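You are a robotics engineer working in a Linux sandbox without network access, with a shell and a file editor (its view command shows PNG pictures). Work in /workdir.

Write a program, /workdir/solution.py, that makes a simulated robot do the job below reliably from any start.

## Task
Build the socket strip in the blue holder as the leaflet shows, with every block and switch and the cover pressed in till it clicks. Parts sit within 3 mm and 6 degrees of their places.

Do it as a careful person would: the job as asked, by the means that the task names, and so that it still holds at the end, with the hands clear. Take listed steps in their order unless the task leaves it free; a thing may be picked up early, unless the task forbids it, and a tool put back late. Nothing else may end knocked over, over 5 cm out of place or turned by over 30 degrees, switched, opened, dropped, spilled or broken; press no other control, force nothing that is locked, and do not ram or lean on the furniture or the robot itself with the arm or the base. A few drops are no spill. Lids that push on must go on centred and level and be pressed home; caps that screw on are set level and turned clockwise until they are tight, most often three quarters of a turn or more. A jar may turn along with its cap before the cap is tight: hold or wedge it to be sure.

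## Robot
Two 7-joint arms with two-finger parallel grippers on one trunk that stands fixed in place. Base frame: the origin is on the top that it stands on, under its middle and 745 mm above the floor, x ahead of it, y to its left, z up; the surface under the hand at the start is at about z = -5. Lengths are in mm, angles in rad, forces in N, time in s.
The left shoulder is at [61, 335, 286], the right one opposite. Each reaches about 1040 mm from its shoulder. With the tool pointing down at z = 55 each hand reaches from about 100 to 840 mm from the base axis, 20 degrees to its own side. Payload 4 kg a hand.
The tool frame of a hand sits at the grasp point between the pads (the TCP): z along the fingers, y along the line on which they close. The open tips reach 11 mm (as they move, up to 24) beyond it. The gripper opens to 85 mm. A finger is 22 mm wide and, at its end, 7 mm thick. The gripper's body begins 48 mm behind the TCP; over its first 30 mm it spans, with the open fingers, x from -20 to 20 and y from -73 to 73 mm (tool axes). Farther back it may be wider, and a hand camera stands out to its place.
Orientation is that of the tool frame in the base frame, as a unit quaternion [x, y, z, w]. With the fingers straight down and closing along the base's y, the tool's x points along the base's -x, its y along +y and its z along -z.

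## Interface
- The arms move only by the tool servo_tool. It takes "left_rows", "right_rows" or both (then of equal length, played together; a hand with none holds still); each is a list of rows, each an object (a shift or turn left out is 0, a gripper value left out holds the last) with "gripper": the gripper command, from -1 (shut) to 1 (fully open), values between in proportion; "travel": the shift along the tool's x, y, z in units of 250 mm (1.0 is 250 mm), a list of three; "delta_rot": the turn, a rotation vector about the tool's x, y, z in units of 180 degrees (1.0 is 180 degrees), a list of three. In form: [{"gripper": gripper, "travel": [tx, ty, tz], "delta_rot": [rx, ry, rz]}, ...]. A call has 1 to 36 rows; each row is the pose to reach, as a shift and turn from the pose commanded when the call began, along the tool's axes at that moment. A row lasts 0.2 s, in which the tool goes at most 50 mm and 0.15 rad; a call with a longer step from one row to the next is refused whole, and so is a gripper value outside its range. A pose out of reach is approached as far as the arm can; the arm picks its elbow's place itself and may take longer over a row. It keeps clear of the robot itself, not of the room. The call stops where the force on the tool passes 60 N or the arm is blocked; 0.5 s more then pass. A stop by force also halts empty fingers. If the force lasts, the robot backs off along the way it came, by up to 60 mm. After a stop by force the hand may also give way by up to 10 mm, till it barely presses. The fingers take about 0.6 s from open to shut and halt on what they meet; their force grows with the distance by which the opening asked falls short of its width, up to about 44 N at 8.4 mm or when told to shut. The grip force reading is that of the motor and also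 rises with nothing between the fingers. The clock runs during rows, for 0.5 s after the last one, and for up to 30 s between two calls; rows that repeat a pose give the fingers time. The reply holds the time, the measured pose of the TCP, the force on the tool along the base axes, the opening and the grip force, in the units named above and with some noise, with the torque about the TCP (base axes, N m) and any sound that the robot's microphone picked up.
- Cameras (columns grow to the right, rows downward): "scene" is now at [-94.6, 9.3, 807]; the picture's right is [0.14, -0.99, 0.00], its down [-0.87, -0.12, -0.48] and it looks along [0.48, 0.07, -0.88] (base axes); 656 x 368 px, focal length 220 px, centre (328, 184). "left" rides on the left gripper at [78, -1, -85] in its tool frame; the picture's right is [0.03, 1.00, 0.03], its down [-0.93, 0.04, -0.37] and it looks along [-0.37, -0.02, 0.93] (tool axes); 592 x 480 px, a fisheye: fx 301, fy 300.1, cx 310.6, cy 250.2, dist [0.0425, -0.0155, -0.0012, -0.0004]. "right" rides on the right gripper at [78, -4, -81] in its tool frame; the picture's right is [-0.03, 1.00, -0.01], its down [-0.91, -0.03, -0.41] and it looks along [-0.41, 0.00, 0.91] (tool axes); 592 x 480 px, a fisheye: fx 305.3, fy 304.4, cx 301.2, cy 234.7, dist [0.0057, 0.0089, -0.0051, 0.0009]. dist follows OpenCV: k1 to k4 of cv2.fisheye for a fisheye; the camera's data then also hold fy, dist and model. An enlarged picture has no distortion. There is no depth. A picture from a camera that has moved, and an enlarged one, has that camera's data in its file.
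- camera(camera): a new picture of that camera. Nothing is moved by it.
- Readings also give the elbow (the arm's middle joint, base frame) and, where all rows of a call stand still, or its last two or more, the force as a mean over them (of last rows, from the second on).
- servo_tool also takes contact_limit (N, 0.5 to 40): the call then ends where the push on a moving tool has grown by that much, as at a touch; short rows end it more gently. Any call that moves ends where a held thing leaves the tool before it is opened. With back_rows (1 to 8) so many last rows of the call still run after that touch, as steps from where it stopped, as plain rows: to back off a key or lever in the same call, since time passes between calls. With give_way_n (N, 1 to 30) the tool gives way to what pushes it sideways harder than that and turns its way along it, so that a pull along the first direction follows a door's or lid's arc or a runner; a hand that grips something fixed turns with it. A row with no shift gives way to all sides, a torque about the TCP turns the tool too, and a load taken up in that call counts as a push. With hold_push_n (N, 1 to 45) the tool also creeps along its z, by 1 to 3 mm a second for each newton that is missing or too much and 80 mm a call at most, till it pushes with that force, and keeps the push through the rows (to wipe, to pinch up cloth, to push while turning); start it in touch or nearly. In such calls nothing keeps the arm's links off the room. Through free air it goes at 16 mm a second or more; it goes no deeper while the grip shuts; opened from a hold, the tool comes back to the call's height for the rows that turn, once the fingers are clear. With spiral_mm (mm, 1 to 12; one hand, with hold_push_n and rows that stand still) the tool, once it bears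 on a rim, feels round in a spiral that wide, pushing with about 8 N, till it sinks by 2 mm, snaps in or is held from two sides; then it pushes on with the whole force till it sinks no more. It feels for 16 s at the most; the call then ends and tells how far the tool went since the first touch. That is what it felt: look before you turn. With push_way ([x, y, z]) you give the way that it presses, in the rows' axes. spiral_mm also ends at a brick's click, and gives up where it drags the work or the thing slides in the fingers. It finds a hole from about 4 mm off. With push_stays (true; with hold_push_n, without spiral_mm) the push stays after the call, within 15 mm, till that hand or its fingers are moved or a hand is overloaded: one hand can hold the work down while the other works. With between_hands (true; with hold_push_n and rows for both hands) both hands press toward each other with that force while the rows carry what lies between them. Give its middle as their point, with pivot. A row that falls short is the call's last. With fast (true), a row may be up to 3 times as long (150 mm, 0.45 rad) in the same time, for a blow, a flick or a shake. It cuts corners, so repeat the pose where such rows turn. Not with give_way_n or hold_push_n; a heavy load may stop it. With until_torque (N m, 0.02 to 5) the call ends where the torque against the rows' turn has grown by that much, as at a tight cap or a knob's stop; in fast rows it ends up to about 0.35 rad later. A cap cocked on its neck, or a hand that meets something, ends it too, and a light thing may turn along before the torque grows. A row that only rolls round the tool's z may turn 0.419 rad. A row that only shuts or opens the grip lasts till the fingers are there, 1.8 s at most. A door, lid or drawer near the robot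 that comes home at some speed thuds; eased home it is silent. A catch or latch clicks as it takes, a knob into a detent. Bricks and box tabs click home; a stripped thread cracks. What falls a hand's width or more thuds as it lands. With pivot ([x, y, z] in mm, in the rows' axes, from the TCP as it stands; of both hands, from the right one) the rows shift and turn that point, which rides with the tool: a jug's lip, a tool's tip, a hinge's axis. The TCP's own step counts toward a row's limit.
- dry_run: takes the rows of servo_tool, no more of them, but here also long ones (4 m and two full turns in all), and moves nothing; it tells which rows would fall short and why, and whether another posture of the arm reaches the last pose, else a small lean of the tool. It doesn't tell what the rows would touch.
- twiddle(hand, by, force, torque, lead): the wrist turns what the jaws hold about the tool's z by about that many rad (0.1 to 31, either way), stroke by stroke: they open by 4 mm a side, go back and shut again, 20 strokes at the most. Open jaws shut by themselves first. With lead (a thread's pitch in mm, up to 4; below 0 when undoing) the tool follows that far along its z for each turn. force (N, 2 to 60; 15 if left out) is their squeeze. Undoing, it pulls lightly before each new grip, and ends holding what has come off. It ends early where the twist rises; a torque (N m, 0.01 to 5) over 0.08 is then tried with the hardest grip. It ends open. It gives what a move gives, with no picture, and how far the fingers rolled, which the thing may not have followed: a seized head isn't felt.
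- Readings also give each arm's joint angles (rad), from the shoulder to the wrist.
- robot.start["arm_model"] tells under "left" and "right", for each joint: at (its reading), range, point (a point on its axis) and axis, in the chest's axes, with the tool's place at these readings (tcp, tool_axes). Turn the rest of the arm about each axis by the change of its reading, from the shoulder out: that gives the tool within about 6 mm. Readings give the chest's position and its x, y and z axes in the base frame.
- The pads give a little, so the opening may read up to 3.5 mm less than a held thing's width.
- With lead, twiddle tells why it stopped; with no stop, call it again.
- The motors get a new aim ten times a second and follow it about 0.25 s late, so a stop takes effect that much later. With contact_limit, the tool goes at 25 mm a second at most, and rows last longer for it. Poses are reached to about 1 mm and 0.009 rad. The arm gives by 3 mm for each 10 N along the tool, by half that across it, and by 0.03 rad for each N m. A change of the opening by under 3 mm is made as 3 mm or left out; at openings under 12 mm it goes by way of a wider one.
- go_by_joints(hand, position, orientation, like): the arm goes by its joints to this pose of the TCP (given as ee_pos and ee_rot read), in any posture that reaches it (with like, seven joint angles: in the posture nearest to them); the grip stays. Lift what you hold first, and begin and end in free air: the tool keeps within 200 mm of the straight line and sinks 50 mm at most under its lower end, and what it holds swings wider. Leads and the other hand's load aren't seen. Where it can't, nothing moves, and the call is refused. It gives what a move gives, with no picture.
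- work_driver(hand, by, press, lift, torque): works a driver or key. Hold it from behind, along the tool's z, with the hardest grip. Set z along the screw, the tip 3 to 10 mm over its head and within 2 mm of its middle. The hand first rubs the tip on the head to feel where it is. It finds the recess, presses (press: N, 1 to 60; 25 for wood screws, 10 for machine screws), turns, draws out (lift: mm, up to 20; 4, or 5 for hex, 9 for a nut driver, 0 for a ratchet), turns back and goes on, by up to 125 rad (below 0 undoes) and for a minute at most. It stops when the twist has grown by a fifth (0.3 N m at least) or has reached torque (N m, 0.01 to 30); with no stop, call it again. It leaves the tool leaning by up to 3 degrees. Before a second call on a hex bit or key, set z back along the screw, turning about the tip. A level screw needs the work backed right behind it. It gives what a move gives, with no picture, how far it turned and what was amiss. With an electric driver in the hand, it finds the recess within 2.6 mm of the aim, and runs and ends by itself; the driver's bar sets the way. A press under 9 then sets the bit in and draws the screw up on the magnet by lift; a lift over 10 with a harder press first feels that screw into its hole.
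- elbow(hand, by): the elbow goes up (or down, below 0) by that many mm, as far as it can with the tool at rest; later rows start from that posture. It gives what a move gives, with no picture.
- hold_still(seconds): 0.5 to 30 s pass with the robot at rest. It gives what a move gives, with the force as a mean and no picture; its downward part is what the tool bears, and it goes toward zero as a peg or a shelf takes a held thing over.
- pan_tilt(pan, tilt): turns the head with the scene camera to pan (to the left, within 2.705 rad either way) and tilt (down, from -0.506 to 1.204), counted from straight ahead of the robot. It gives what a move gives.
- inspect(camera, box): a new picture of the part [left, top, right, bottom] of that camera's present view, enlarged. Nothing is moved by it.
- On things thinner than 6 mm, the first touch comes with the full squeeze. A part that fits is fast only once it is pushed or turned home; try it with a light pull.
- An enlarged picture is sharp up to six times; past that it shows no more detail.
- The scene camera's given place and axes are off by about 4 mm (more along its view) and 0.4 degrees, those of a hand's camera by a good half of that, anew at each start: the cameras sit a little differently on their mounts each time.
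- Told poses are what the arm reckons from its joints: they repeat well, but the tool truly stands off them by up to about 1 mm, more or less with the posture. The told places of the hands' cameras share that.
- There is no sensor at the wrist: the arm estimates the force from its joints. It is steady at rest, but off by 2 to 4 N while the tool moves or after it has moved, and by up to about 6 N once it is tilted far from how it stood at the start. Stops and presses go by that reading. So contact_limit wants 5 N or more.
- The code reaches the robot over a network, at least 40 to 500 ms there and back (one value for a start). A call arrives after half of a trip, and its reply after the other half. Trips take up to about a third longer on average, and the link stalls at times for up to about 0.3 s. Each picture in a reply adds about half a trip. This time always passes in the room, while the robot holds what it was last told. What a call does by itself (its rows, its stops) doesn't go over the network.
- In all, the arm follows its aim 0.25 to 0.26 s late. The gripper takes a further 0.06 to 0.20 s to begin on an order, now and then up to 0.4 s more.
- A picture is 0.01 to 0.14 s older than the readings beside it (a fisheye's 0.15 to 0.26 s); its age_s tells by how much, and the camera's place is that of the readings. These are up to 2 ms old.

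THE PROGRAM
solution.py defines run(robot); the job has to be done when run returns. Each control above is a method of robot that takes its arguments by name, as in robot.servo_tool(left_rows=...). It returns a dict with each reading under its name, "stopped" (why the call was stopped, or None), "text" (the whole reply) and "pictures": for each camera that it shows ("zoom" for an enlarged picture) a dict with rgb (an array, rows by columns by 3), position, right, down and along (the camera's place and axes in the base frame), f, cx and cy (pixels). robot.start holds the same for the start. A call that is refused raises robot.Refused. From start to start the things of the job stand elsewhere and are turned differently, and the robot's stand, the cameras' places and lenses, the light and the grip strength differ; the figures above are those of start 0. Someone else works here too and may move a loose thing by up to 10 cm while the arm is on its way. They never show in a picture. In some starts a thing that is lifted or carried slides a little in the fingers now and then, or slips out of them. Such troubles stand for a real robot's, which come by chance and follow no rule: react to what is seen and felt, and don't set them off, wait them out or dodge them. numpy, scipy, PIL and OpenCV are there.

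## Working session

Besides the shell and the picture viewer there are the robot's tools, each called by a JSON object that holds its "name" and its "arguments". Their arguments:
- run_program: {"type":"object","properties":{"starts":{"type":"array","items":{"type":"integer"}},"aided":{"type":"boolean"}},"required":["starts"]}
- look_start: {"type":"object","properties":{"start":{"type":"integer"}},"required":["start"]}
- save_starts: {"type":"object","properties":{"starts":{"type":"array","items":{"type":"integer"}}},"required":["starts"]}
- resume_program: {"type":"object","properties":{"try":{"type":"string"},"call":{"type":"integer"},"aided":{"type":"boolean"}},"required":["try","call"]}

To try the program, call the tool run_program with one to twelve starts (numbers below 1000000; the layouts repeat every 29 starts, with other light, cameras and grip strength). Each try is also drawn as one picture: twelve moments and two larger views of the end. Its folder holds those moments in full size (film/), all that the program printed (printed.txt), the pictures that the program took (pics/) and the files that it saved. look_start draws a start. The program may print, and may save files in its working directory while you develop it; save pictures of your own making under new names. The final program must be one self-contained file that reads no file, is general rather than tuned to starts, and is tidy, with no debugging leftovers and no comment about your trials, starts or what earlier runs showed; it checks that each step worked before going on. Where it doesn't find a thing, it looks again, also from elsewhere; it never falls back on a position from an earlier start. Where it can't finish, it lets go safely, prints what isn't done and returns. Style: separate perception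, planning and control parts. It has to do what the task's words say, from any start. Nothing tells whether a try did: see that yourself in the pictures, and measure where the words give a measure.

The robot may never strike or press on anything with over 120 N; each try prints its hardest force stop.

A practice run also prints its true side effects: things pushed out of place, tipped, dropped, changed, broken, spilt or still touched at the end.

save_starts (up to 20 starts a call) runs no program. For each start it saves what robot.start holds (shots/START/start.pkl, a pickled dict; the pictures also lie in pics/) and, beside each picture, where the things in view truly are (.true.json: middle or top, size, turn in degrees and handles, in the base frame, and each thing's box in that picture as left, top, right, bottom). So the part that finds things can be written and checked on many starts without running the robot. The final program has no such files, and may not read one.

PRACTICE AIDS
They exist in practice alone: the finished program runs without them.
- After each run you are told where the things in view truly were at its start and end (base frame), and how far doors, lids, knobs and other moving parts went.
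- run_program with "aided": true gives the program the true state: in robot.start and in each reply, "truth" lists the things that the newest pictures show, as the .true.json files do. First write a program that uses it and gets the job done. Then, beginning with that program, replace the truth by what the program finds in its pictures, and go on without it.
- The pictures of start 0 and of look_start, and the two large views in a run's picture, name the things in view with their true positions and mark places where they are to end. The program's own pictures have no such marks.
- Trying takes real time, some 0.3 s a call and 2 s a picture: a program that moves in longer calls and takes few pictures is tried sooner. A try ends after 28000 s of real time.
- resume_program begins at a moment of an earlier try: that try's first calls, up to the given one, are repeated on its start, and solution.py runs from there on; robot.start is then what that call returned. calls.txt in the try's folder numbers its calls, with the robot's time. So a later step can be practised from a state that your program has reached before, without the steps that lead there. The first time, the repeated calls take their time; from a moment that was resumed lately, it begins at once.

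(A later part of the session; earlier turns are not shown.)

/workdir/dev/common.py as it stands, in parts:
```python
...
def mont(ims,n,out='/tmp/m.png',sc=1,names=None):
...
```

{"name": "run_program", "arguments": {"starts": [0,1,2,3,4,5,6,7,8,9,10,11], "aided": true}}

```text
start 0: the program ran to its end; ended at 58 s after 36 calls; force stops 0; side effects: none; picture: runs/011_start0/film.png
truly, at the start (base frame, mm): brass contact rail middle [342.0, 380.0, 8.0], turned -92.0 degrees; brass contact rail middle [374.0, 379.0, 8.0], turned -92.0 degrees; mains connector middle [399.0, 567.0, 5.0], turned -165.0 degrees; fuse carrier middle [393.0, 150.0, 0.0], turned -99.0 degrees; overload breaker middle [470.0, 101.0, 3.0], turned -153.0 degrees; pilot lamp middle [485.0, -109.0, 0.0], turned -103.0 degrees; red rocker switch middle [334.0, 207.0, 2.0], turned -47.0 degrees; outlet block middle [68.0, 111.0, 11.0], turned -10.0 degrees; yellow rocker switch middle [379.0, -64.0, 2.0], turned -51.0 degrees; outlet block middle [148.0, -165.0, 11.0], turned -98.0 degrees; green rocker switch middle [400.0, -137.0, 2.0], turned 53.0 degrees; outlet block middle [133.0, 141.0, 11.0], turned -52.0 degrees; blue rocker switch middle [465.0, 8.0, 2.0], turned 140.0 degrees; outlet block middle [225.0, -19.0, 11.0], turned -11.0 degrees; charger block middle [222.0, 77.0, 4.0], turned 39.0 degrees; socket strip cover middle [460.0, 321.0, 10.0], turned -88.0 degrees
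truly, at the end (base frame, mm): brass contact rail middle [342.0, 380.0, 8.0], turned -92.0 degrees; brass contact rail middle [374.0, 379.0, 8.0], turned -92.0 degrees; mains connector middle [399.0, 567.0, 5.0], turned -165.0 degrees; fuse carrier middle [393.0, 150.0, 0.0], turned -99.0 degrees; overload breaker middle [470.0, 101.0, 3.0], turned -153.0 degrees; pilot lamp middle [485.0, -109.0, 0.0], turned -103.0 degrees; red rocker switch middle [334.0, 207.0, 2.0], turned -47.0 degrees; outlet block middle [68.0, 111.0, 11.0], turned -10.0 degrees; yellow rocker switch middle [379.0, -64.0, 2.0], turned -51.0 degrees; outlet block middle [148.0, -165.0, 11.0], turned -98.0 degrees; green rocker switch middle [400.0, -137.0, 2.0], turned 53.0 degrees; outlet block middle [133.0, 141.0, 11.0], turned -52.0 degrees; blue rocker switch middle [465.0, 8.0, 2.0], turned 140.0 degrees; outlet block middle [225.0, -19.0, 11.0], turned -11.0 degrees; charger block middle [222.0, 77.0, 4.0], turned 39.0 degrees; socket strip cover middle [460.0, 321.0, 10.0], turned -88.0 degrees
right 350 -100 9.5 5.1 [ 0.06 -0.    0.07  0.01 -0.   -0.    0.01] None
left 250 580 20.6 6.1 [ 0.08 -0.    0.08  0.    0.    0.   -0.01] None
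right 230 -110 22.3 1.1 [-0.02 -0.   -0.01  0.    0.   -0.    0.01] None
right 470 -50 25.9 1.3 [ 0.01 -0.    0.03  0.01 -0.01 -0.    0.02] None
right 470 -350 30.0 1.6 [ 0.12 -0.    0.14  0.   -0.01 -0.    0.02] None
right 300 -600 34.8 2.0 [ 0.58 -0.01  0.59  0.02 -0.    0.    0.01] None
left 230 110 42.1 3.9 [-0.03 -0.   -0.02  0.   -0.   -0.    0.01] None
left 470 250 46.9 1.8 [ 0.03 -0.    0.04  0.   -0.01 -0.    0.01] None
left 470 550 51.2 1.7 [ 0.04 -0.    0.05 -0.   -0.02  0.    0.01] None
left 230 580 55.0 1.3 [ 0.06 -0.    0.06  0.    0.    0.   -0.  ] None
48.14445519447327 57.4

start 1: the program ran to its end; ended at 62 s after 36 calls; force stops 0; side effects: none; picture: runs/011_start1/film.png
truly, at the start (base frame, mm): brass contact rail middle [243.0, 428.0, 8.0], turned -84.0 degrees; brass contact rail middle [278.0, 432.0, 8.0], turned -84.0 degrees; mains connector middle [237.0, -13.0, 5.0], turned -63.0 degrees; fuse carrier middle [171.0, -132.0, 0.0], turned 11.0 degrees; overload breaker middle [391.0, -10.0, 3.0], turned -178.0 degrees; pilot lamp middle [200.0, 73.0, 0.0], turned 57.0 degrees; red rocker switch middle [75.0, 69.0, 1.0], turned 137.0 degrees; outlet block middle [294.0, 199.0, 11.0], turned -149.0 degrees; yellow rocker switch middle [445.0, -68.0, 1.0], turned 169.0 degrees; outlet block middle [356.0, 61.0, 11.0], turned 96.0 degrees; green rocker switch middle [274.0, 244.0, 1.0], turned -159.0 degrees; outlet block middle [550.0, -79.0, 11.0], turned 176.0 degrees; blue rocker switch middle [181.0, 161.0, 1.0], turned -27.0 degrees; outlet block middle [290.0, 74.0, 11.0], turned -91.0 degrees; charger block middle [292.0, 657.0, 4.0], turned 26.0 degrees; socket strip cover middle [354.0, 411.0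, 10.0], turned -80.0 degrees
truly, at the end (base frame, mm): brass contact rail middle [243.0, 428.0, 8.0], turned -84.0 degrees; brass contact rail middle [278.0, 432.0, 8.0], turned -84.0 degrees; mains connector middle [237.0, -13.0, 5.0], turned -63.0 degrees; fuse carrier middle [171.0, -132.0, 0.0], turned 11.0 degrees; overload breaker middle [391.0, -10.0, 3.0], turned -178.0 degrees; pilot lamp middle [200.0, 73.0, 0.0], turned 57.0 degrees; red rocker switch middle [75.0, 69.0, 1.0], turned 137.0 degrees; outlet block middle [294.0, 199.0, 11.0], turned -149.0 degrees; yellow rocker switch middle [445.0, -68.0, 1.0], turned 169.0 degrees; outlet block middle [356.0, 61.0, 11.0], turned 96.0 degrees; green rocker switch middle [274.0, 244.0, 1.0], turned -159.0 degrees; outlet block middle [550.0, -79.0, 11.0], turned 176.0 degrees; blue rocker switch middle [181.0, 161.0, 1.0], turned -27.0 degrees; outlet block middle [290.0, 74.0, 11.0], turned -91.0 degrees; charger block middle [292.0, 657.0, 4.0], turned 26.0 degrees; socket strip cover middle [354.0, 411.0, 10.0], turned -80.0 degrees
right 350 -100 9.8 5.3 [ 0.07 -0.    0.08  0.   -0.   -0.    0.01] None
left 250 580 20.9 5.9 [ 0.09  0.    0.09  0.    0.01  0.   -0.01] None
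right 230 -110 22.7 1.2 [-0.02 -0.   -0.01  0.   -0.   -0.    0.01] None
right 470 -50 26.9 1.3 [ 0.01 -0.    0.02  0.   -0.01 -0.    0.01] None
right 470 -350 31.6 1.7 [ 0.06 -0.    0.08  0.   -0.01 -0.    0.02] None
right 300 -600 36.8 1.9 [ 0.52 -0.01  0.53  0.01 -0.    0.    0.01] None
left 230 110 44.3 4.0 [-0.02 -0.   -0.01  0.   -0.   -0.    0.01] None
left 470 250 49.6 1.9 [ 0.03  0.    0.04 -0.   -0.    0.    0.01] None
left 470 550 54.4 1.9 [ 0.05 -0.    0.06 -0.   -0.01  0.    0.01] None
left 230 580 58.7 1.4 [ 0.02 -0.    0.02 -0.    0.    0.   -0.  ] None
53.15411615371704 61.5

start 2: the program ran to its end; ended at 59 s after 36 calls; force stops 0; side effects: none; picture: runs/011_start2/film.png
truly, at the start (base frame, mm): brass contact rail middle [335.0, 375.0, 5.0], turned -95.0 degrees; brass contact rail middle [369.0, 372.0, 5.0], turned -95.0 degrees; mains connector middle [259.0, 12.0, 2.0], turned 93.0 degrees; fuse carrier middle [201.0, 99.0, -3.0], turned 175.0 degrees; overload breaker middle [431.0, -59.0, 0.0], turned -179.0 degrees; pilot lamp middle [143.0, -86.0, -3.0], turned -152.0 degrees; red rocker switch middle [325.0, -101.0, -1.0], turned -99.0 degrees; outlet block middle [502.0, 401.0, 8.0], turned -8.0 degrees; yellow rocker switch middle [376.0, 110.0, -1.0], turned 105.0 degrees; outlet block middle [19.0, 145.0, 8.0], turned -100.0 degrees; green rocker switch middle [312.0, 83.0, -1.0], turned 38.0 degrees; outlet block middle [459.0, -216.0, 8.0], turned 100.0 degrees; blue rocker switch middle [462.0, 14.0, -1.0], turned 50.0 degrees; outlet block middle [427.0, 147.0, 8.0], turned -51.0 degrees; charger block middle [531.0, -95.0, 1.0], turned 138.0 degrees; socket strip cover middle [426.0, 387.0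, 8.0], turned -92.0 degrees
truly, at the end (base frame, mm): brass contact rail middle [335.0, 375.0, 5.0], turned -95.0 degrees; brass contact rail middle [369.0, 372.0, 5.0], turned -95.0 degrees; mains connector middle [259.0, 12.0, 2.0], turned 93.0 degrees; fuse carrier middle [201.0, 99.0, -3.0], turned 175.0 degrees; overload breaker middle [431.0, -59.0, 0.0], turned -179.0 degrees; pilot lamp middle [143.0, -86.0, -3.0], turned -152.0 degrees; red rocker switch middle [325.0, -101.0, -1.0], turned -99.0 degrees; outlet block middle [502.0, 401.0, 8.0], turned -8.0 degrees; yellow rocker switch middle [376.0, 110.0, -1.0], turned 105.0 degrees; outlet block middle [19.0, 145.0, 8.0], turned -100.0 degrees; green rocker switch middle [312.0, 83.0, -1.0], turned 38.0 degrees; outlet block middle [459.0, -216.0, 8.0], turned 100.0 degrees; blue rocker switch middle [462.0, 14.0, -1.0], turned 50.0 degrees; outlet block middle [427.0, 147.0, 8.0], turned -51.0 degrees; charger block middle [531.0, -95.0, 1.0], turned 138.0 degrees; socket strip cover middle [426.0, 387.0, 8.0], turned -92.0 degrees
right 350 -100 9.6 5.2 [ 0.07  0.    0.08  0.   -0.    0.    0.01] None
left 250 580 21.3 6.2 [ 0.04 -0.    0.04  0.    0.   -0.   -0.  ] None
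right 230 -110 23.1 1.3 [-0.03 -0.   -0.02 -0.   -0.    0.    0.01] None
right 470 -50 26.6 1.3 [-0.   -0.    0.   -0.    0.    0.    0.01] None
right 470 -350 30.8 1.6 [ 0.12 -0.    0.13  0.   -0.   -0.    0.01] None
right 300 -600 35.6 1.9 [ 0.58 -0.02  0.58  0.02  0.   -0.    0.01] None
left 230 110 43.0 3.9 [-0.06  0.   -0.04 -0.   -0.01 -0.    0.01] None
left 470 250 48.0 1.8 [ 0.02  0.    0.03  0.   -0.   -0.    0.  ] None
left 470 550 52.3 1.7 [ 0.01  0.    0.02 -0.   -0.   -0.    0.01] None
left 230 580 56.1 1.4 [ 0.01 -0.    0.02  0.    0.    0.    0.  ] None
52.09798216819763 58.5

start 3: the program ran to its end; ended at 58 s after 36 calls; force stops 0; side effects: none; picture: runs/011_start3/film.png
truly, at the start (base frame, mm): brass contact rail middle [344.0, 375.0, 14.0], turned -90.0 degrees; brass contact rail middle [379.0, 375.0, 14.0], turned -90.0 degrees; mains connector middle [314.0, 63.0, 11.0], turned -177.0 degrees; fuse carrier middle [125.0, 259.0, 6.0], turned 95.0 degrees; overload breaker middle [329.0, -5.0, 9.0], turned -92.0 degrees; pilot lamp middle [189.0, 211.0, 6.0], turned -130.0 degrees; red rocker switch middle [415.0, 179.0, 7.0], turned 42.0 degrees; outlet block middle [349.0, 592.0, 17.0], turned -36.0 degrees; yellow rocker switch middle [465.0, 34.0, 7.0], turned 62.0 degrees; outlet block middle [107.0, 77.0, 17.0], turned -179.0 degrees; green rocker switch middle [410.0, 122.0, 7.0], turned -162.0 degrees; outlet block middle [473.0, -236.0, 17.0], turned -148.0 degrees; blue rocker switch middle [197.0, 109.0, 7.0], turned -113.0 degrees; outlet block middle [247.0, -1.0, 17.0], turned -82.0 degrees; charger block middle [331.0, 140.0, 10.0], turned -144.0 degrees; socket strip cover middle [466.0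, 411.0, 16.0], turned -96.0 degrees
truly, at the end (base frame, mm): brass contact rail middle [344.0, 375.0, 14.0], turned -90.0 degrees; brass contact rail middle [379.0, 375.0, 14.0], turned -90.0 degrees; mains connector middle [314.0, 63.0, 11.0], turned -177.0 degrees; fuse carrier middle [125.0, 259.0, 6.0], turned 95.0 degrees; overload breaker middle [329.0, -5.0, 9.0], turned -92.0 degrees; pilot lamp middle [189.0, 211.0, 6.0], turned -130.0 degrees; red rocker switch middle [415.0, 179.0, 7.0], turned 42.0 degrees; outlet block middle [349.0, 592.0, 17.0], turned -36.0 degrees; yellow rocker switch middle [465.0, 34.0, 7.0], turned 62.0 degrees; outlet block middle [107.0, 77.0, 17.0], turned -179.0 degrees; green rocker switch middle [410.0, 122.0, 7.0], turned -162.0 degrees; outlet block middle [473.0, -236.0, 17.0], turned -148.0 degrees; blue rocker switch middle [197.0, 109.0, 7.0], turned -113.0 degrees; outlet block middle [247.0, -1.0, 17.0], turned -82.0 degrees; charger block middle [331.0, 140.0, 10.0], turned -144.0 degrees; socket strip cover middle [466.0, 411.0, 16.0], turned -96.0 degrees
right 350 -100 9.7 5.0 [ 0.04 -0.    0.05  0.    0.   -0.    0.01] None
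left 250 580 21.2 6.3 [ 0.08 -0.    0.08  0.    0.    0.   -0.01] None
right 230 -110 22.9 1.2 [-0.02 -0.   -0.02  0.    0.   -0.    0.01] None
right 470 -50 26.3 1.2 [-0.    0.    0.   -0.   -0.    0.    0.01] None
right 470 -350 30.4 1.6 [ 0.06 -0.    0.07  0.   -0.01 -0.    0.01] None
right 300 -600 35.1 1.9 [ 0.51 -0.01  0.52  0.01 -0.   -0.    0.01] None
left 230 110 42.5 3.8 [-0.05  0.   -0.04 -0.   -0.    0.    0.02] None
left 470 250 47.2 2.1 [ 0.03 -0.    0.04  0.   -0.    0.    0.01] None
left 470 550 51.5 1.7 [ 0.01  0.    0.02 -0.   -0.01  0.    0.01] None
left 230 580 55.3 1.3 [ 0.05 -0.    0.05 -0.    0.    0.    0.  ] None
46.089969635009766 57.6

start 4: the program ran to its end; ended at 60 s after 36 calls; force stops 0; side effects: none; picture: runs/011_start4/film.png
truly, at the start (base frame, mm): brass contact rail middle [316.0, 274.0, 9.0], turned -86.0 degrees; brass contact rail middle [350.0, 276.0, 9.0], turned -86.0 degrees; mains connector middle [299.0, -8.0, 6.0], turned -29.0 degrees; fuse carrier middle [143.0, -50.0, 1.0], turned -112.0 degrees; overload breaker middle [154.0, 20.0, 4.0], turned -7.0 degrees; pilot lamp middle [110.0, 60.0, 1.0], turned -129.0 degrees; red rocker switch middle [255.0, -26.0, 2.0], turned -59.0 degrees; outlet block middle [156.0, 470.0, 12.0], turned 123.0 degrees; yellow rocker switch middle [249.0, -234.0, 2.0], turned 159.0 degrees; outlet block middle [405.0, 10.0, 12.0], turned -140.0 degrees; green rocker switch middle [324.0, 61.0, 2.0], turned 108.0 degrees; outlet block middle [164.0, -164.0, 12.0], turned 2.0 degrees; blue rocker switch middle [279.0, -186.0, 2.0], turned 69.0 degrees; outlet block middle [405.0, -190.0, 12.0], turned 66.0 degrees; charger block middle [348.0, -44.0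, 5.0], turned 2.0 degrees; socket strip cover middle [414.0, 247.0, 11.0], turned -88.0 degrees
truly, at the end (base frame, mm): brass contact rail middle [316.0, 274.0, 9.0], turned -86.0 degrees; brass contact rail middle [350.0, 276.0, 9.0], turned -86.0 degrees; mains connector middle [299.0, -8.0, 6.0], turned -29.0 degrees; fuse carrier middle [143.0, -50.0, 1.0], turned -112.0 degrees; overload breaker middle [154.0, 20.0, 4.0], turned -7.0 degrees; pilot lamp middle [110.0, 60.0, 1.0], turned -129.0 degrees; red rocker switch middle [255.0, -26.0, 2.0], turned -59.0 degrees; outlet block middle [156.0, 470.0, 12.0], turned 123.0 degrees; yellow rocker switch middle [249.0, -234.0, 2.0], turned 159.0 degrees; outlet block middle [405.0, 10.0, 12.0], turned -140.0 degrees; green rocker switch middle [324.0, 61.0, 2.0], turned 108.0 degrees; outlet block middle [164.0, -164.0, 12.0], turned 2.0 degrees; blue rocker switch middle [279.0, -186.0, 2.0], turned 69.0 degrees; outlet block middle [405.0, -190.0, 12.0], turned 66.0 degrees; charger block middle [348.0, -44.0, 5.0], turned 2.0 degrees; socket strip cover middle [414.0, 247.0, 11.0], turned -88.0 degrees
right 350 -100 9.9 5.2 [ 0.05 -0.    0.05  0.    0.    0.    0.  ] None
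left 250 580 21.3 6.2 [ 0.1  -0.    0.09  0.    0.01 -0.   -0.01] None
right 230 -110 23.1 1.2 [-0.03 -0.   -0.03 -0.   -0.   -0.    0.01] None
right 470 -50 26.9 1.3 [ 0.03 -0.    0.04  0.   -0.01  0.    0.01] None
right 470 -350 31.3 1.6 [ 0.07 -0.    0.08  0.   -0.    0.    0.01] None
right 300 -600 36.2 1.9 [ 0.52 -0.01  0.53  0.01  0.    0.    0.01] None
left 230 110 43.6 3.9 [-0.05  0.   -0.04 -0.   -0.    0.    0.01] None
left 470 250 48.6 1.9 [ 0.04  0.    0.04  0.    0.   -0.    0.  ] None
left 470 550 53.1 1.8 [ 0.01 -0.    0.02  0.   -0.   -0.    0.01] None
left 230 580 57.1 1.4 [ 0.02 -0.    0.02  0.    0.   -0.    0.  ] None
48.22168803215027 59.7

start 5: the program ran to its end; ended at 57 s after 36 calls; force stops 0; side effects: none; picture: runs/011_start5/film.png
truly, at the start (base frame, mm): brass contact rail middle [333.0, 110.0, 5.0], turned -92.0 degrees; brass contact rail middle [367.0, 109.0, 5.0], turned -92.0 degrees; mains connector middle [245.0, -212.0, 2.0], turned 100.0 degrees; fuse carrier middle [478.0, -402.0, -3.0], turned -38.0 degrees; overload breaker middle [133.0, -195.0, 0.0], turned 131.0 degrees; pilot lamp middle [485.0, -340.0, -3.0], turned 179.0 degrees; red rocker switch middle [130.0, -80.0, -2.0], turned -91.0 degrees; outlet block middle [364.0, 316.0, 8.0], turned 2.0 degrees; yellow rocker switch middle [374.0, -302.0, -2.0], turned 16.0 degrees; outlet block middle [339.0, -259.0, 8.0], turned -130.0 degrees; green rocker switch middle [203.0, -137.0, -2.0], turned 18.0 degrees; outlet block middle [345.0, -185.0, 8.0], turned 11.0 degrees; blue rocker switch middle [450.0, -193.0, -2.0], turned -157.0 degrees; outlet block middle [457.0, -243.0, 8.0], turned 179.0 degrees; charger block middle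 [269.0, -302.0, 1.0], turned 85.0 degrees; socket strip cover middle [444.0, 84.0, 8.0], turned -89.0 degrees
truly, at the end (base frame, mm): brass contact rail middle [333.0, 110.0, 5.0], turned -92.0 degrees; brass contact rail middle [367.0, 109.0, 5.0], turned -92.0 degrees; mains connector middle [245.0, -212.0, 2.0], turned 100.0 degrees; fuse carrier middle [478.0, -402.0, -3.0], turned -38.0 degrees; overload breaker middle [133.0, -195.0, 0.0], turned 131.0 degrees; pilot lamp middle [485.0, -340.0, -3.0], turned 179.0 degrees; red rocker switch middle [130.0, -80.0, -2.0], turned -91.0 degrees; outlet block middle [364.0, 316.0, 8.0], turned 2.0 degrees; yellow rocker switch middle [374.0, -302.0, -2.0], turned 16.0 degrees; outlet block middle [339.0, -259.0, 8.0], turned -130.0 degrees; green rocker switch middle [203.0, -137.0, -2.0], turned 18.0 degrees; outlet block middle [345.0, -185.0, 8.0], turned 11.0 degrees; blue rocker switch middle [450.0, -193.0, -2.0], turned -157.0 degrees; outlet block middle [457.0, -243.0, 8.0], turned 179.0 degrees; charger block middle [269.0, -302.0, 1.0], turned 85.0 degrees; socket strip cover middle [444.0, 84.0, 8.0], turned -89.0 degrees
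right 350 -100 5.5 2.9 [ 0.12 -0.    0.12  0.   -0.    0.    0.01] None
left 250 580 10.2 2.8 [ 0.06 -0.    0.06  0.    0.   -0.   -0.  ] None
right 230 -110 12.2 1.1 [-0.03  0.   -0.02 -0.   -0.   -0.    0.01] None
right 470 -50 17.1 1.3 [ 0.    0.    0.01 -0.01 -0.01  0.01  0.01] None
right 470 -350 22.3 1.7 [ 0.1   0.    0.12  0.   -0.01  0.    0.01] None
right 300 -600 28.1 2.0 [ 0.56 -0.01  0.56  0.01  0.    0.    0.  ] None
left 230 110 35.8 3.9 [-0.05  0.   -0.04 -0.   -0.   -0.    0.01] None
left 470 250 41.9 2.0 [ 0.03 -0.    0.04  0.   -0.   -0.    0.01] None
left 470 550 47.4 2.1 [ 0.04 -0.    0.06  0.   -0.01 -0.    0.01] None
left 230 580 52.2 1.5 [ 0.05 -0.    0.05  0.    0.   -0.   -0.01] None
44.64802145957947 55.9

start 6: the program ran to its end; ended at 70 s after 36 calls; force stops 0; side effects: none; picture: runs/011_start6/film.png
truly, at the start (base frame, mm): brass contact rail middle [250.0, 303.0, 6.0], turned -85.0 degrees; brass contact rail middle [284.0, 306.0, 6.0], turned -85.0 degrees; mains connector middle [360.0, -111.0, 3.0], turned -114.0 degrees; fuse carrier middle [381.0, -2.0, -2.0], turned 96.0 degrees; overload breaker middle [311.0, 134.0, 1.0], turned 90.0 degrees; pilot lamp middle [193.0, 26.0, -2.0], turned -141.0 degrees; red rocker switch middle [330.0, 79.0, -1.0], turned -54.0 degrees; outlet block middle [59.0, 116.0, 9.0], turned -34.0 degrees; yellow rocker switch middle [240.0, -52.0, -1.0], turned -64.0 degrees; outlet block middle [134.0, -205.0, 9.0], turned 23.0 degrees; green rocker switch middle [387.0, 70.0, -1.0], turned 173.0 degrees; outlet block middle [272.0, 29.0, 9.0], turned 84.0 degrees; blue rocker switch middle [116.0, 135.0, -1.0], turned -25.0 degrees; outlet block middle [183.0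, -76.0, 9.0], turned 178.0 degrees; charger block middle [262.0, 494.0, 2.0], turned -150.0 degrees; socket strip cover middle [381.0, 329.0, 9.0], turned 89.0 degrees
truly, at the end (base frame, mm): brass contact rail middle [250.0, 303.0, 6.0], turned -85.0 degrees; brass contact rail middle [284.0, 306.0, 6.0], turned -85.0 degrees; mains connector middle [360.0, -111.0, 3.0], turned -114.0 degrees; fuse carrier middle [381.0, -2.0, -2.0], turned 96.0 degrees; overload breaker middle [311.0, 134.0, 1.0], turned 90.0 degrees; pilot lamp middle [193.0, 26.0, -2.0], turned -141.0 degrees; red rocker switch middle [330.0, 79.0, -1.0], turned -54.0 degrees; outlet block middle [59.0, 116.0, 9.0], turned -34.0 degrees; yellow rocker switch middle [240.0, -52.0, -1.0], turned -64.0 degrees; outlet block middle [134.0, -205.0, 9.0], turned 23.0 degrees; green rocker switch middle [387.0, 70.0, -1.0], turned 173.0 degrees; outlet block middle [272.0, 29.0, 9.0], turned 84.0 degrees; blue rocker switch middle [116.0, 135.0, -1.0], turned -25.0 degrees; outlet block middle [183.0, -76.0, 9.0], turned 178.0 degrees; charger block middle [262.0, 494.0, 2.0], turned -150.0 degrees; socket strip cover middle [381.0, 329.0, 9.0], turned 89.0 degrees
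right 350 -100 9.7 5.2 [ 0.09 -0.    0.09  0.   -0.   -0.    0.  ] None
left 250 580 21.1 6.2 [ 0.14 -0.01  0.14  0.01  0.01 -0.   -0.02] None
right 230 -110 23.1 1.3 [-0.02 -0.   -0.01  0.   -0.   -0.    0.01] None
right 470 -50 28.5 1.5 [ 0.02 -0.    0.04  0.   -0.01 -0.    0.01] None
right 470 -350 34.0 1.8 [ 0.15 -0.    0.17  0.   -0.01  0.    0.02] None
right 300 -600 40.1 2.1 [ 0.6  -0.02  0.61  0.02  0.    0.    0.01] None
left 230 110 47.8 4.5 [-0.06  0.   -0.04 -0.   -0.01 -0.    0.02] None
left 470 250 54.4 2.2 [ 0.04 -0.    0.05  0.   -0.01 -0.    0.01] None
left 470 550 60.1 1.8 [ 0.04 -0.    0.07  0.   -0.02  0.    0.02] None
left 230 580 65.3 1.6 [ 0.07 -0.    0.07 -0.    0.    0.   -0.  ] None
54.84293866157532 69.2

start 7: the program ran to its end; ended at 54 s after 36 calls; force stops 0; side effects: none; picture: runs/011_start7/film.png
truly, at the start (base frame, mm): brass contact rail middle [318.0, 167.0, 11.0], turned -93.0 degrees; brass contact rail middle [350.0, 166.0, 11.0], turned -93.0 degrees; mains connector middle [442.0, -109.0, 8.0], turned -178.0 degrees; fuse carrier middle [473.0, 9.0, 4.0], turned 73.0 degrees; overload breaker middle [167.0, -31.0, 6.0], turned 22.0 degrees; pilot lamp middle [494.0, 133.0, 4.0], turned -92.0 degrees; red rocker switch middle [229.0, -252.0, 5.0], turned -122.0 degrees; outlet block middle [378.0, 372.0, 14.0], turned -108.0 degrees; yellow rocker switch middle [265.0, -79.0, 5.0], turned -18.0 degrees; outlet block middle [357.0, -174.0, 14.0], turned 105.0 degrees; green rocker switch middle [315.0, -66.0, 5.0], turned -56.0 degrees; outlet block middle [48.0, -152.0, 14.0], turned -109.0 degrees; blue rocker switch middle [147.0, -114.0, 5.0], turned 129.0 degrees; outlet block middle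 [349.0, -249.0, 14.0], turned -69.0 degrees; charger block middle [58.0, -244.0, 7.0], turned -69.0 degrees; socket strip cover middle [402.0, 152.0, 14.0], turned -91.0 degrees
truly, at the end (base frame, mm): brass contact rail middle [318.0, 167.0, 11.0], turned -93.0 degrees; brass contact rail middle [350.0, 166.0, 11.0], turned -93.0 degrees; mains connector middle [442.0, -109.0, 8.0], turned -178.0 degrees; fuse carrier middle [473.0, 9.0, 4.0], turned 73.0 degrees; overload breaker middle [167.0, -31.0, 6.0], turned 22.0 degrees; pilot lamp middle [494.0, 133.0, 4.0], turned -92.0 degrees; red rocker switch middle [229.0, -252.0, 5.0], turned -122.0 degrees; outlet block middle [378.0, 372.0, 14.0], turned -108.0 degrees; yellow rocker switch middle [265.0, -79.0, 5.0], turned -18.0 degrees; outlet block middle [357.0, -174.0, 14.0], turned 105.0 degrees; green rocker switch middle [315.0, -66.0, 5.0], turned -56.0 degrees; outlet block middle [48.0, -152.0, 14.0], turned -109.0 degrees; blue rocker switch middle [147.0, -114.0, 5.0], turned 129.0 degrees; outlet block middle [349.0, -249.0, 14.0], turned -69.0 degrees; charger block middle [58.0, -244.0, 7.0], turned -69.0 degrees; socket strip cover middle [402.0, 152.0, 14.0], turned -91.0 degrees
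right 350 -100 10.3 5.4 [-0.21  0.01 -0.2  -0.01  0.    0.    0.  ] None
left 250 580 14.8 2.7 [ 0.04 -0.    0.05  0.    0.    0.    0.  ] None
right 230 -110 16.9 1.2 [-0.03 -0.   -0.02 -0.   -0.   -0.    0.01] None
right 470 -50 20.7 1.4 [ 0.01 -0.    0.02  0.   -0.01 -0.    0.01] None
right 470 -350 25.0 1.7 [ 0.06 -0.    0.07  0.   -0.   -0.    0.01] None
right 300 -600 29.9 1.9 [ 0.52 -0.01  0.53  0.01  0.   -0.    0.01] None
left 230 110 37.3 3.9 [-0.05 -0.   -0.04  0.   -0.   -0.    0.02] None
left 470 250 42.5 2.0 [-0.   -0.    0.    0.   -0.   -0.    0.01] None
left 470 550 47.0 1.7 [ 0.04 -0.    0.06  0.   -0.02 -0.    0.02] None
left 230 580 50.9 1.3 [ 0.06 -0.    0.06  0.    0.   -0.    0.  ] None
48.656879901885986 53.6

start 8: the program ran to its end; ended at 55 s after 36 calls; force stops 0; side effects: none; picture: runs/011_start8/film.png
truly, at the start (base frame, mm): brass contact rail middle [299.0, 250.0, 7.0], turned -94.0 degrees; brass contact rail middle [331.0, 248.0, 7.0], turned -94.0 degrees; mains connector middle [157.0, -152.0, 4.0], turned 134.0 degrees; fuse carrier middle [80.0, -106.0, 0.0], turned -34.0 degrees; overload breaker middle [195.0, -43.0, 3.0], turned 21.0 degrees; pilot lamp middle [204.0, 34.0, 0.0], turned -23.0 degrees; red rocker switch middle [487.0, -170.0, 1.0], turned 26.0 degrees; outlet block middle [214.0, 492.0, 10.0], turned -115.0 degrees; yellow rocker switch middle [124.0, -250.0, 1.0], turned -94.0 degrees; outlet block middle [356.0, 10.0, 10.0], turned 55.0 degrees; green rocker switch middle [104.0, 48.0, 1.0], turned 101.0 degrees; outlet block middle [283.0, -14.0, 10.0], turned 178.0 degrees; blue rocker switch middle [310.0, -92.0, 1.0], turned 11.0 degrees; outlet block middle [284.0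, -163.0, 10.0], turned 113.0 degrees; charger block middle [354.0, -190.0, 3.0], turned -123.0 degrees; socket strip cover middle [420.0, 235.0, 10.0], turned -98.0 degrees
truly, at the end (base frame, mm): brass contact rail middle [299.0, 250.0, 7.0], turned -94.0 degrees; brass contact rail middle [331.0, 248.0, 7.0], turned -94.0 degrees; mains connector middle [157.0, -152.0, 4.0], turned 134.0 degrees; fuse carrier middle [80.0, -106.0, 0.0], turned -34.0 degrees; overload breaker middle [195.0, -43.0, 3.0], turned 21.0 degrees; pilot lamp middle [204.0, 34.0, 0.0], turned -23.0 degrees; red rocker switch middle [487.0, -170.0, 1.0], turned 26.0 degrees; outlet block middle [214.0, 492.0, 10.0], turned -115.0 degrees; yellow rocker switch middle [124.0, -250.0, 1.0], turned -94.0 degrees; outlet block middle [356.0, 10.0, 10.0], turned 55.0 degrees; green rocker switch middle [104.0, 48.0, 1.0], turned 101.0 degrees; outlet block middle [283.0, -14.0, 10.0], turned 178.0 degrees; blue rocker switch middle [310.0, -92.0, 1.0], turned 11.0 degrees; outlet block middle [284.0, -163.0, 10.0], turned 113.0 degrees; charger block middle [354.0, -190.0, 3.0], turned -123.0 degrees; socket strip cover middle [420.0, 235.0, 10.0], turned -98.0 degrees
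right 350 -100 10.1 5.3 [-0.08  0.   -0.08 -0.    0.    0.   -0.  ] None
left 250 580 14.9 2.9 [ 0.01 -0.    0.01  0.   -0.    0.    0.01] None
right 230 -110 16.7 1.0 [-0.03  0.   -0.02 -0.    0.    0.    0.01] None
right 470 -50 20.7 1.4 [ 0.03  0.    0.04 -0.   -0.01  0.    0.01] None
right 470 -350 25.2 1.7 [ 0.1  -0.    0.12  0.   -0.   -0.    0.01] None
right 300 -600 30.3 2.1 [ 0.56 -0.02  0.57  0.02  0.   -0.    0.01] None
left 230 110 37.8 4.1 [-0.02 -0.   -0.01  0.   -0.   -0.    0.01] None
left 470 250 42.9 1.9 [ 0.01 -0.    0.02  0.   -0.   -0.    0.01] None
left 470 550 47.6 1.8 [ 0.04 -0.    0.05  0.   -0.01 -0.    0.02] None
left 230 580 51.7 1.4 [ 0.03 -0.    0.03  0.    0.    0.    0.  ] None
48.71024799346924 54.4

start 9: the program ran to its end; ended at 65 s after 36 calls; force stops 0; side effects: none; picture: runs/011_start9/film.png
truly, at the start (base frame, mm): brass contact rail middle [307.0, 239.0, 7.0], turned -84.0 degrees; brass contact rail middle [341.0, 243.0, 7.0], turned -84.0 degrees; mains connector middle [374.0, -10.0, 4.0], turned 154.0 degrees; fuse carrier middle [203.0, -43.0, -1.0], turned -124.0 degrees; overload breaker middle [72.0, -154.0, 2.0], turned -107.0 degrees; pilot lamp middle [154.0, 16.0, -1.0], turned 87.0 degrees; red rocker switch middle [264.0, -240.0, 1.0], turned 24.0 degrees; outlet block middle [312.0, 431.0, 10.0], turned 8.0 degrees; yellow rocker switch middle [262.0, -126.0, 1.0], turned -146.0 degrees; outlet block middle [461.0, -111.0, 10.0], turned 99.0 degrees; green rocker switch middle [437.0, 12.0, 1.0], turned -28.0 degrees; outlet block middle [398.0, -105.0, 10.0], turned 170.0 degrees; blue rocker switch middle [401.0, -175.0, 1.0], turned -122.0 degrees; outlet block middle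 [426.0, -233.0, 10.0], turned -23.0 degrees; charger block middle [322.0, -92.0, 3.0], turned 50.0 degrees; socket strip cover middle [422.0, 235.0, 10.0], turned -91.0 degrees
truly, at the end (base frame, mm): brass contact rail middle [307.0, 239.0, 7.0], turned -84.0 degrees; brass contact rail middle [341.0, 243.0, 7.0], turned -84.0 degrees; mains connector middle [374.0, -10.0, 4.0], turned 154.0 degrees; fuse carrier middle [203.0, -43.0, -1.0], turned -124.0 degrees; overload breaker middle [72.0, -154.0, 2.0], turned -107.0 degrees; pilot lamp middle [154.0, 16.0, -1.0], turned 87.0 degrees; red rocker switch middle [264.0, -240.0, 1.0], turned 24.0 degrees; outlet block middle [312.0, 431.0, 10.0], turned 8.0 degrees; yellow rocker switch middle [262.0, -126.0, 1.0], turned -146.0 degrees; outlet block middle [461.0, -111.0, 10.0], turned 99.0 degrees; green rocker switch middle [437.0, 12.0, 1.0], turned -28.0 degrees; outlet block middle [398.0, -105.0, 10.0], turned 170.0 degrees; blue rocker switch middle [401.0, -175.0, 1.0], turned -122.0 degrees; outlet block middle [426.0, -233.0, 10.0], turned -23.0 degrees; charger block middle [322.0, -92.0, 3.0], turned 50.0 degrees; socket strip cover middle [422.0, 235.0, 10.0], turned -91.0 degrees
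right 350 -100 10.2 5.4 [-0.24  0.01 -0.24 -0.01  0.   -0.    0.  ] None
left 250 580 15.2 2.9 [ 0.03 -0.    0.04  0.    0.   -0.    0.  ] None
right 230 -110 17.7 1.4 [-0.02  0.   -0.01 -0.    0.    0.    0.01] None
right 470 -50 23.4 1.8 [ 0.01 -0.    0.01  0.   -0.    0.    0.  ] None
right 470 -350 29.7 2.3 [ 0.06 -0.    0.07  0.    0.   -0.    0.01] None
right 300 -600 35.6 2.2 [ 0.52 -0.02  0.52  0.02  0.   -0.    0.  ] None
left 230 110 43.2 4.4 [-0.04  0.   -0.03 -0.   -0.    0.    0.02] None
left 470 250 49.6 2.0 [ 0.02 -0.    0.03  0.   -0.   -0.    0.01] None
left 470 550 55.0 1.8 [ 0.04 -0.    0.06  0.   -0.01 -0.    0.02] None
left 230 580 60.0 1.5 [ 0.04 -0.    0.04  0.    0.   -0.    0.  ] None
54.33163523674011 63.8

start 10: the program ran to its end; ended at 59 s after 36 calls; force stops 0; side effects: none; picture: runs/011_start10/film.png
truly, at the start (base frame, mm): brass contact rail middle [355.0, 378.0, 4.0], turned -95.0 degrees; brass contact rail middle [386.0, 375.0, 4.0], turned -95.0 degrees; mains connector middle [486.0, 607.0, 1.0], turned 168.0 degrees; fuse carrier middle [212.0, -124.0, -3.0], turned -5.0 degrees; overload breaker middle [352.0, 126.0, -1.0], turned 135.0 degrees; pilot lamp middle [318.0, 71.0, -3.0], turned -145.0 degrees; red rocker switch middle [283.0, 19.0, -2.0], turned -87.0 degrees; outlet block middle [394.0, 194.0, 7.0], turned -38.0 degrees; yellow rocker switch middle [260.0, 165.0, -2.0], turned -5.0 degrees; outlet block middle [228.0, 12.0, 7.0], turned -88.0 degrees; green rocker switch middle [204.0, 71.0, -2.0], turned 110.0 degrees; outlet block middle [141.0, -55.0, 7.0], turned -159.0 degrees; blue rocker switch middle [254.0, -74.0, -2.0], turned -121.0 degrees; outlet block middle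 [364.0, 31.0, 7.0], turned 48.0 degrees; charger block middle [400.0, 107.0, 0.0], turned -136.0 degrees; socket strip cover middle [478.0, 376.0, 6.0], turned -89.0 degrees
truly, at the end (base frame, mm): brass contact rail middle [355.0, 378.0, 4.0], turned -95.0 degrees; brass contact rail middle [386.0, 375.0, 4.0], turned -95.0 degrees; mains connector middle [486.0, 607.0, 1.0], turned 168.0 degrees; fuse carrier middle [212.0, -124.0, -3.0], turned -5.0 degrees; overload breaker middle [352.0, 126.0, -1.0], turned 135.0 degrees; pilot lamp middle [318.0, 71.0, -3.0], turned -145.0 degrees; red rocker switch middle [283.0, 19.0, -2.0], turned -87.0 degrees; outlet block middle [394.0, 194.0, 7.0], turned -38.0 degrees; yellow rocker switch middle [260.0, 165.0, -2.0], turned -5.0 degrees; outlet block middle [228.0, 12.0, 7.0], turned -88.0 degrees; green rocker switch middle [204.0, 71.0, -2.0], turned 110.0 degrees; outlet block middle [141.0, -55.0, 7.0], turned -159.0 degrees; blue rocker switch middle [254.0, -74.0, -2.0], turned -121.0 degrees; outlet block middle [364.0, 31.0, 7.0], turned 48.0 degrees; charger block middle [400.0, 107.0, 0.0], turned -136.0 degrees; socket strip cover middle [478.0, 376.0, 6.0], turned -89.0 degrees
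right 350 -100 9.8 5.2 [ 0.05 -0.    0.05  0.    0.   -0.   -0.  ] None
left 250 580 21.5 6.2 [ 0.11 -0.01  0.1   0.01  0.01 -0.   -0.01] None
right 230 -110 23.3 1.2 [-0.02 -0.   -0.01  0.    0.   -0.   -0.  ] None
right 470 -50 26.9 1.2 [ 0.02 -0.    0.04  0.   -0.01  0.    0.01] None
right 470 -350 31.1 1.6 [ 0.11 -0.    0.12  0.   -0.01 -0.    0.01] None
right 300 -600 36.0 2.0 [ 0.56 -0.01  0.57  0.02  0.   -0.    0.01] None
left 230 110 43.4 4.1 [-0.05  0.   -0.04 -0.   -0.01  0.    0.02] None
left 470 250 48.3 1.8 [ 0.02 -0.    0.03  0.   -0.   -0.    0.01] None
left 470 550 52.8 1.7 [ 0.03 -0.    0.04  0.   -0.01 -0.    0.01] None
left 230 580 56.7 1.5 [ 0.06 -0.    0.06  0.    0.   -0.   -0.  ] None
51.900301456451416 59.2

start 11: the program ran to its end; ended at 67 s after 36 calls; force stops 0; side effects: none; picture: runs/011_start11/film.png
truly, at the start (base frame, mm): brass contact rail middle [340.0, 177.0, 7.0], turned -94.0 degrees; brass contact rail middle [374.0, 175.0, 7.0], turned -94.0 degrees; mains connector middle [171.0, -45.0, 4.0], turned -57.0 degrees; fuse carrier middle [403.0, -27.0, -1.0], turned 93.0 degrees; overload breaker middle [174.0, -355.0, 2.0], turned 21.0 degrees; pilot lamp middle [401.0, -102.0, -1.0], turned -87.0 degrees; red rocker switch middle [378.0, -228.0, 0.0], turned 92.0 degrees; outlet block middle [343.0, 382.0, 10.0], turned 100.0 degrees; yellow rocker switch middle [354.0, -316.0, 0.0], turned -50.0 degrees; outlet block middle [229.0, -114.0, 10.0], turned -150.0 degrees; green rocker switch middle [553.0, -265.0, 0.0], turned -15.0 degrees; outlet block middle [429.0, -203.0, 10.0], turned 163.0 degrees; blue rocker switch middle [512.0, -340.0, 0.0], turned -23.0 degrees; outlet block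 middle [67.0, -122.0, 10.0], turned 22.0 degrees; charger block middle [225.0, -270.0, 3.0], turned 89.0 degrees; socket strip cover middle [460.0, 230.0, 9.0], turned -93.0 degrees
truly, at the end (base frame, mm): brass contact rail middle [340.0, 177.0, 7.0], turned -94.0 degrees; brass contact rail middle [374.0, 175.0, 7.0], turned -94.0 degrees; mains connector middle [171.0, -45.0, 4.0], turned -57.0 degrees; fuse carrier middle [403.0, -27.0, -1.0], turned 93.0 degrees; overload breaker middle [174.0, -355.0, 2.0], turned 21.0 degrees; pilot lamp middle [401.0, -102.0, -1.0], turned -87.0 degrees; red rocker switch middle [378.0, -228.0, 0.0], turned 92.0 degrees; outlet block middle [343.0, 382.0, 10.0], turned 100.0 degrees; yellow rocker switch middle [354.0, -316.0, 0.0], turned -50.0 degrees; outlet block middle [229.0, -114.0, 10.0], turned -150.0 degrees; green rocker switch middle [553.0, -265.0, 0.0], turned -15.0 degrees; outlet block middle [429.0, -203.0, 10.0], turned 163.0 degrees; blue rocker switch middle [512.0, -340.0, 0.0], turned -23.0 degrees; outlet block middle [67.0, -122.0, 10.0], turned 22.0 degrees; charger block middle [225.0, -270.0, 3.0], turned 89.0 degrees; socket strip cover middle [460.0, 230.0, 9.0], turned -93.0 degrees
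right 350 -100 10.5 5.4 [-0.22  0.01 -0.22 -0.01  0.    0.01  0.  ] None
left 250 580 15.5 2.8 [ 0.07 -0.    0.07  0.    0.01 -0.   -0.01] None
right 230 -110 17.9 1.3 [-0.02 -0.   -0.01  0.   -0.   -0.    0.01] None
right 470 -50 23.6 1.4 [ 0.01 -0.    0.02  0.   -0.01 -0.    0.01] None
right 470 -350 29.4 1.7 [ 0.09 -0.    0.1   0.   -0.    0.    0.01] None
right 300 -600 35.9 2.0 [ 0.55 -0.01  0.56  0.02  0.   -0.    0.01] None
left 230 110 43.6 4.0 [-0.06  0.   -0.04 -0.   -0.01  0.    0.02] None
left 470 250 50.3 2.1 [ 0.02  0.    0.03  0.   -0.   -0.    0.01] None
left 470 550 56.3 2.0 [ 0.01  0.    0.02 -0.   -0.    0.    0.01] None
left 230 580 61.7 1.6 [ 0.06 -0.    0.05  0.    0.01 -0.   -0.  ] None
49.99670124053955 65.8
```

```bash
ls /workdir/runs
```

```text
002_start1
003_start0
004_start0
005_start0
006_start0
007_start0
008_start0
009_start0
010_start0
011_start0
011_start1
011_start10
011_start11
011_start2
011_start3
011_start4
011_start5
011_start6
011_start7
011_start8
011_start9
```

```bash
cd /workdir; python3 - <<'E'
exec(open('dev/common.py').read())
d=pickle.load(open('runs/011_start6/survey.pkl','rb'))
ims=[v[2]['pictures']['zoom']['rgb'] for v in d['views']]+[d['cal']['left']['pictures']['zoom']['rgb']]
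mont(ims,5,sc=.62,names=range(20))
print(d['views'][0][2].keys(), {k:v for k,v in d['views'][0][2]['pictures']['zoom'].items() if k!='rgb'})
mont([pickle.load(open(f'runs/011_start{s}/survey.pkl','rb'))['zoom']['pictures']['zoom']['rgb'] for s in range(12)],3,'/tmp/m2.png',sc=.9,names=range(20))
E
```

```text
dict_keys(['stopped', 'text', '0.74 times; it has an f, cx and cy of its own', 'truth', 'pictures']) {'position': array([ 234.1, -112.2,  430.3]), 'right': array([ 0.05, -1.  , -0.08]), 'down': array([-0.86, -0.09,  0.5 ]), 'along': array([-0.51,  0.04, -0.86]), 'f': 224.6, 'cx': 481.4, 'cy': 481.4, 'age_s': 0.218}
```

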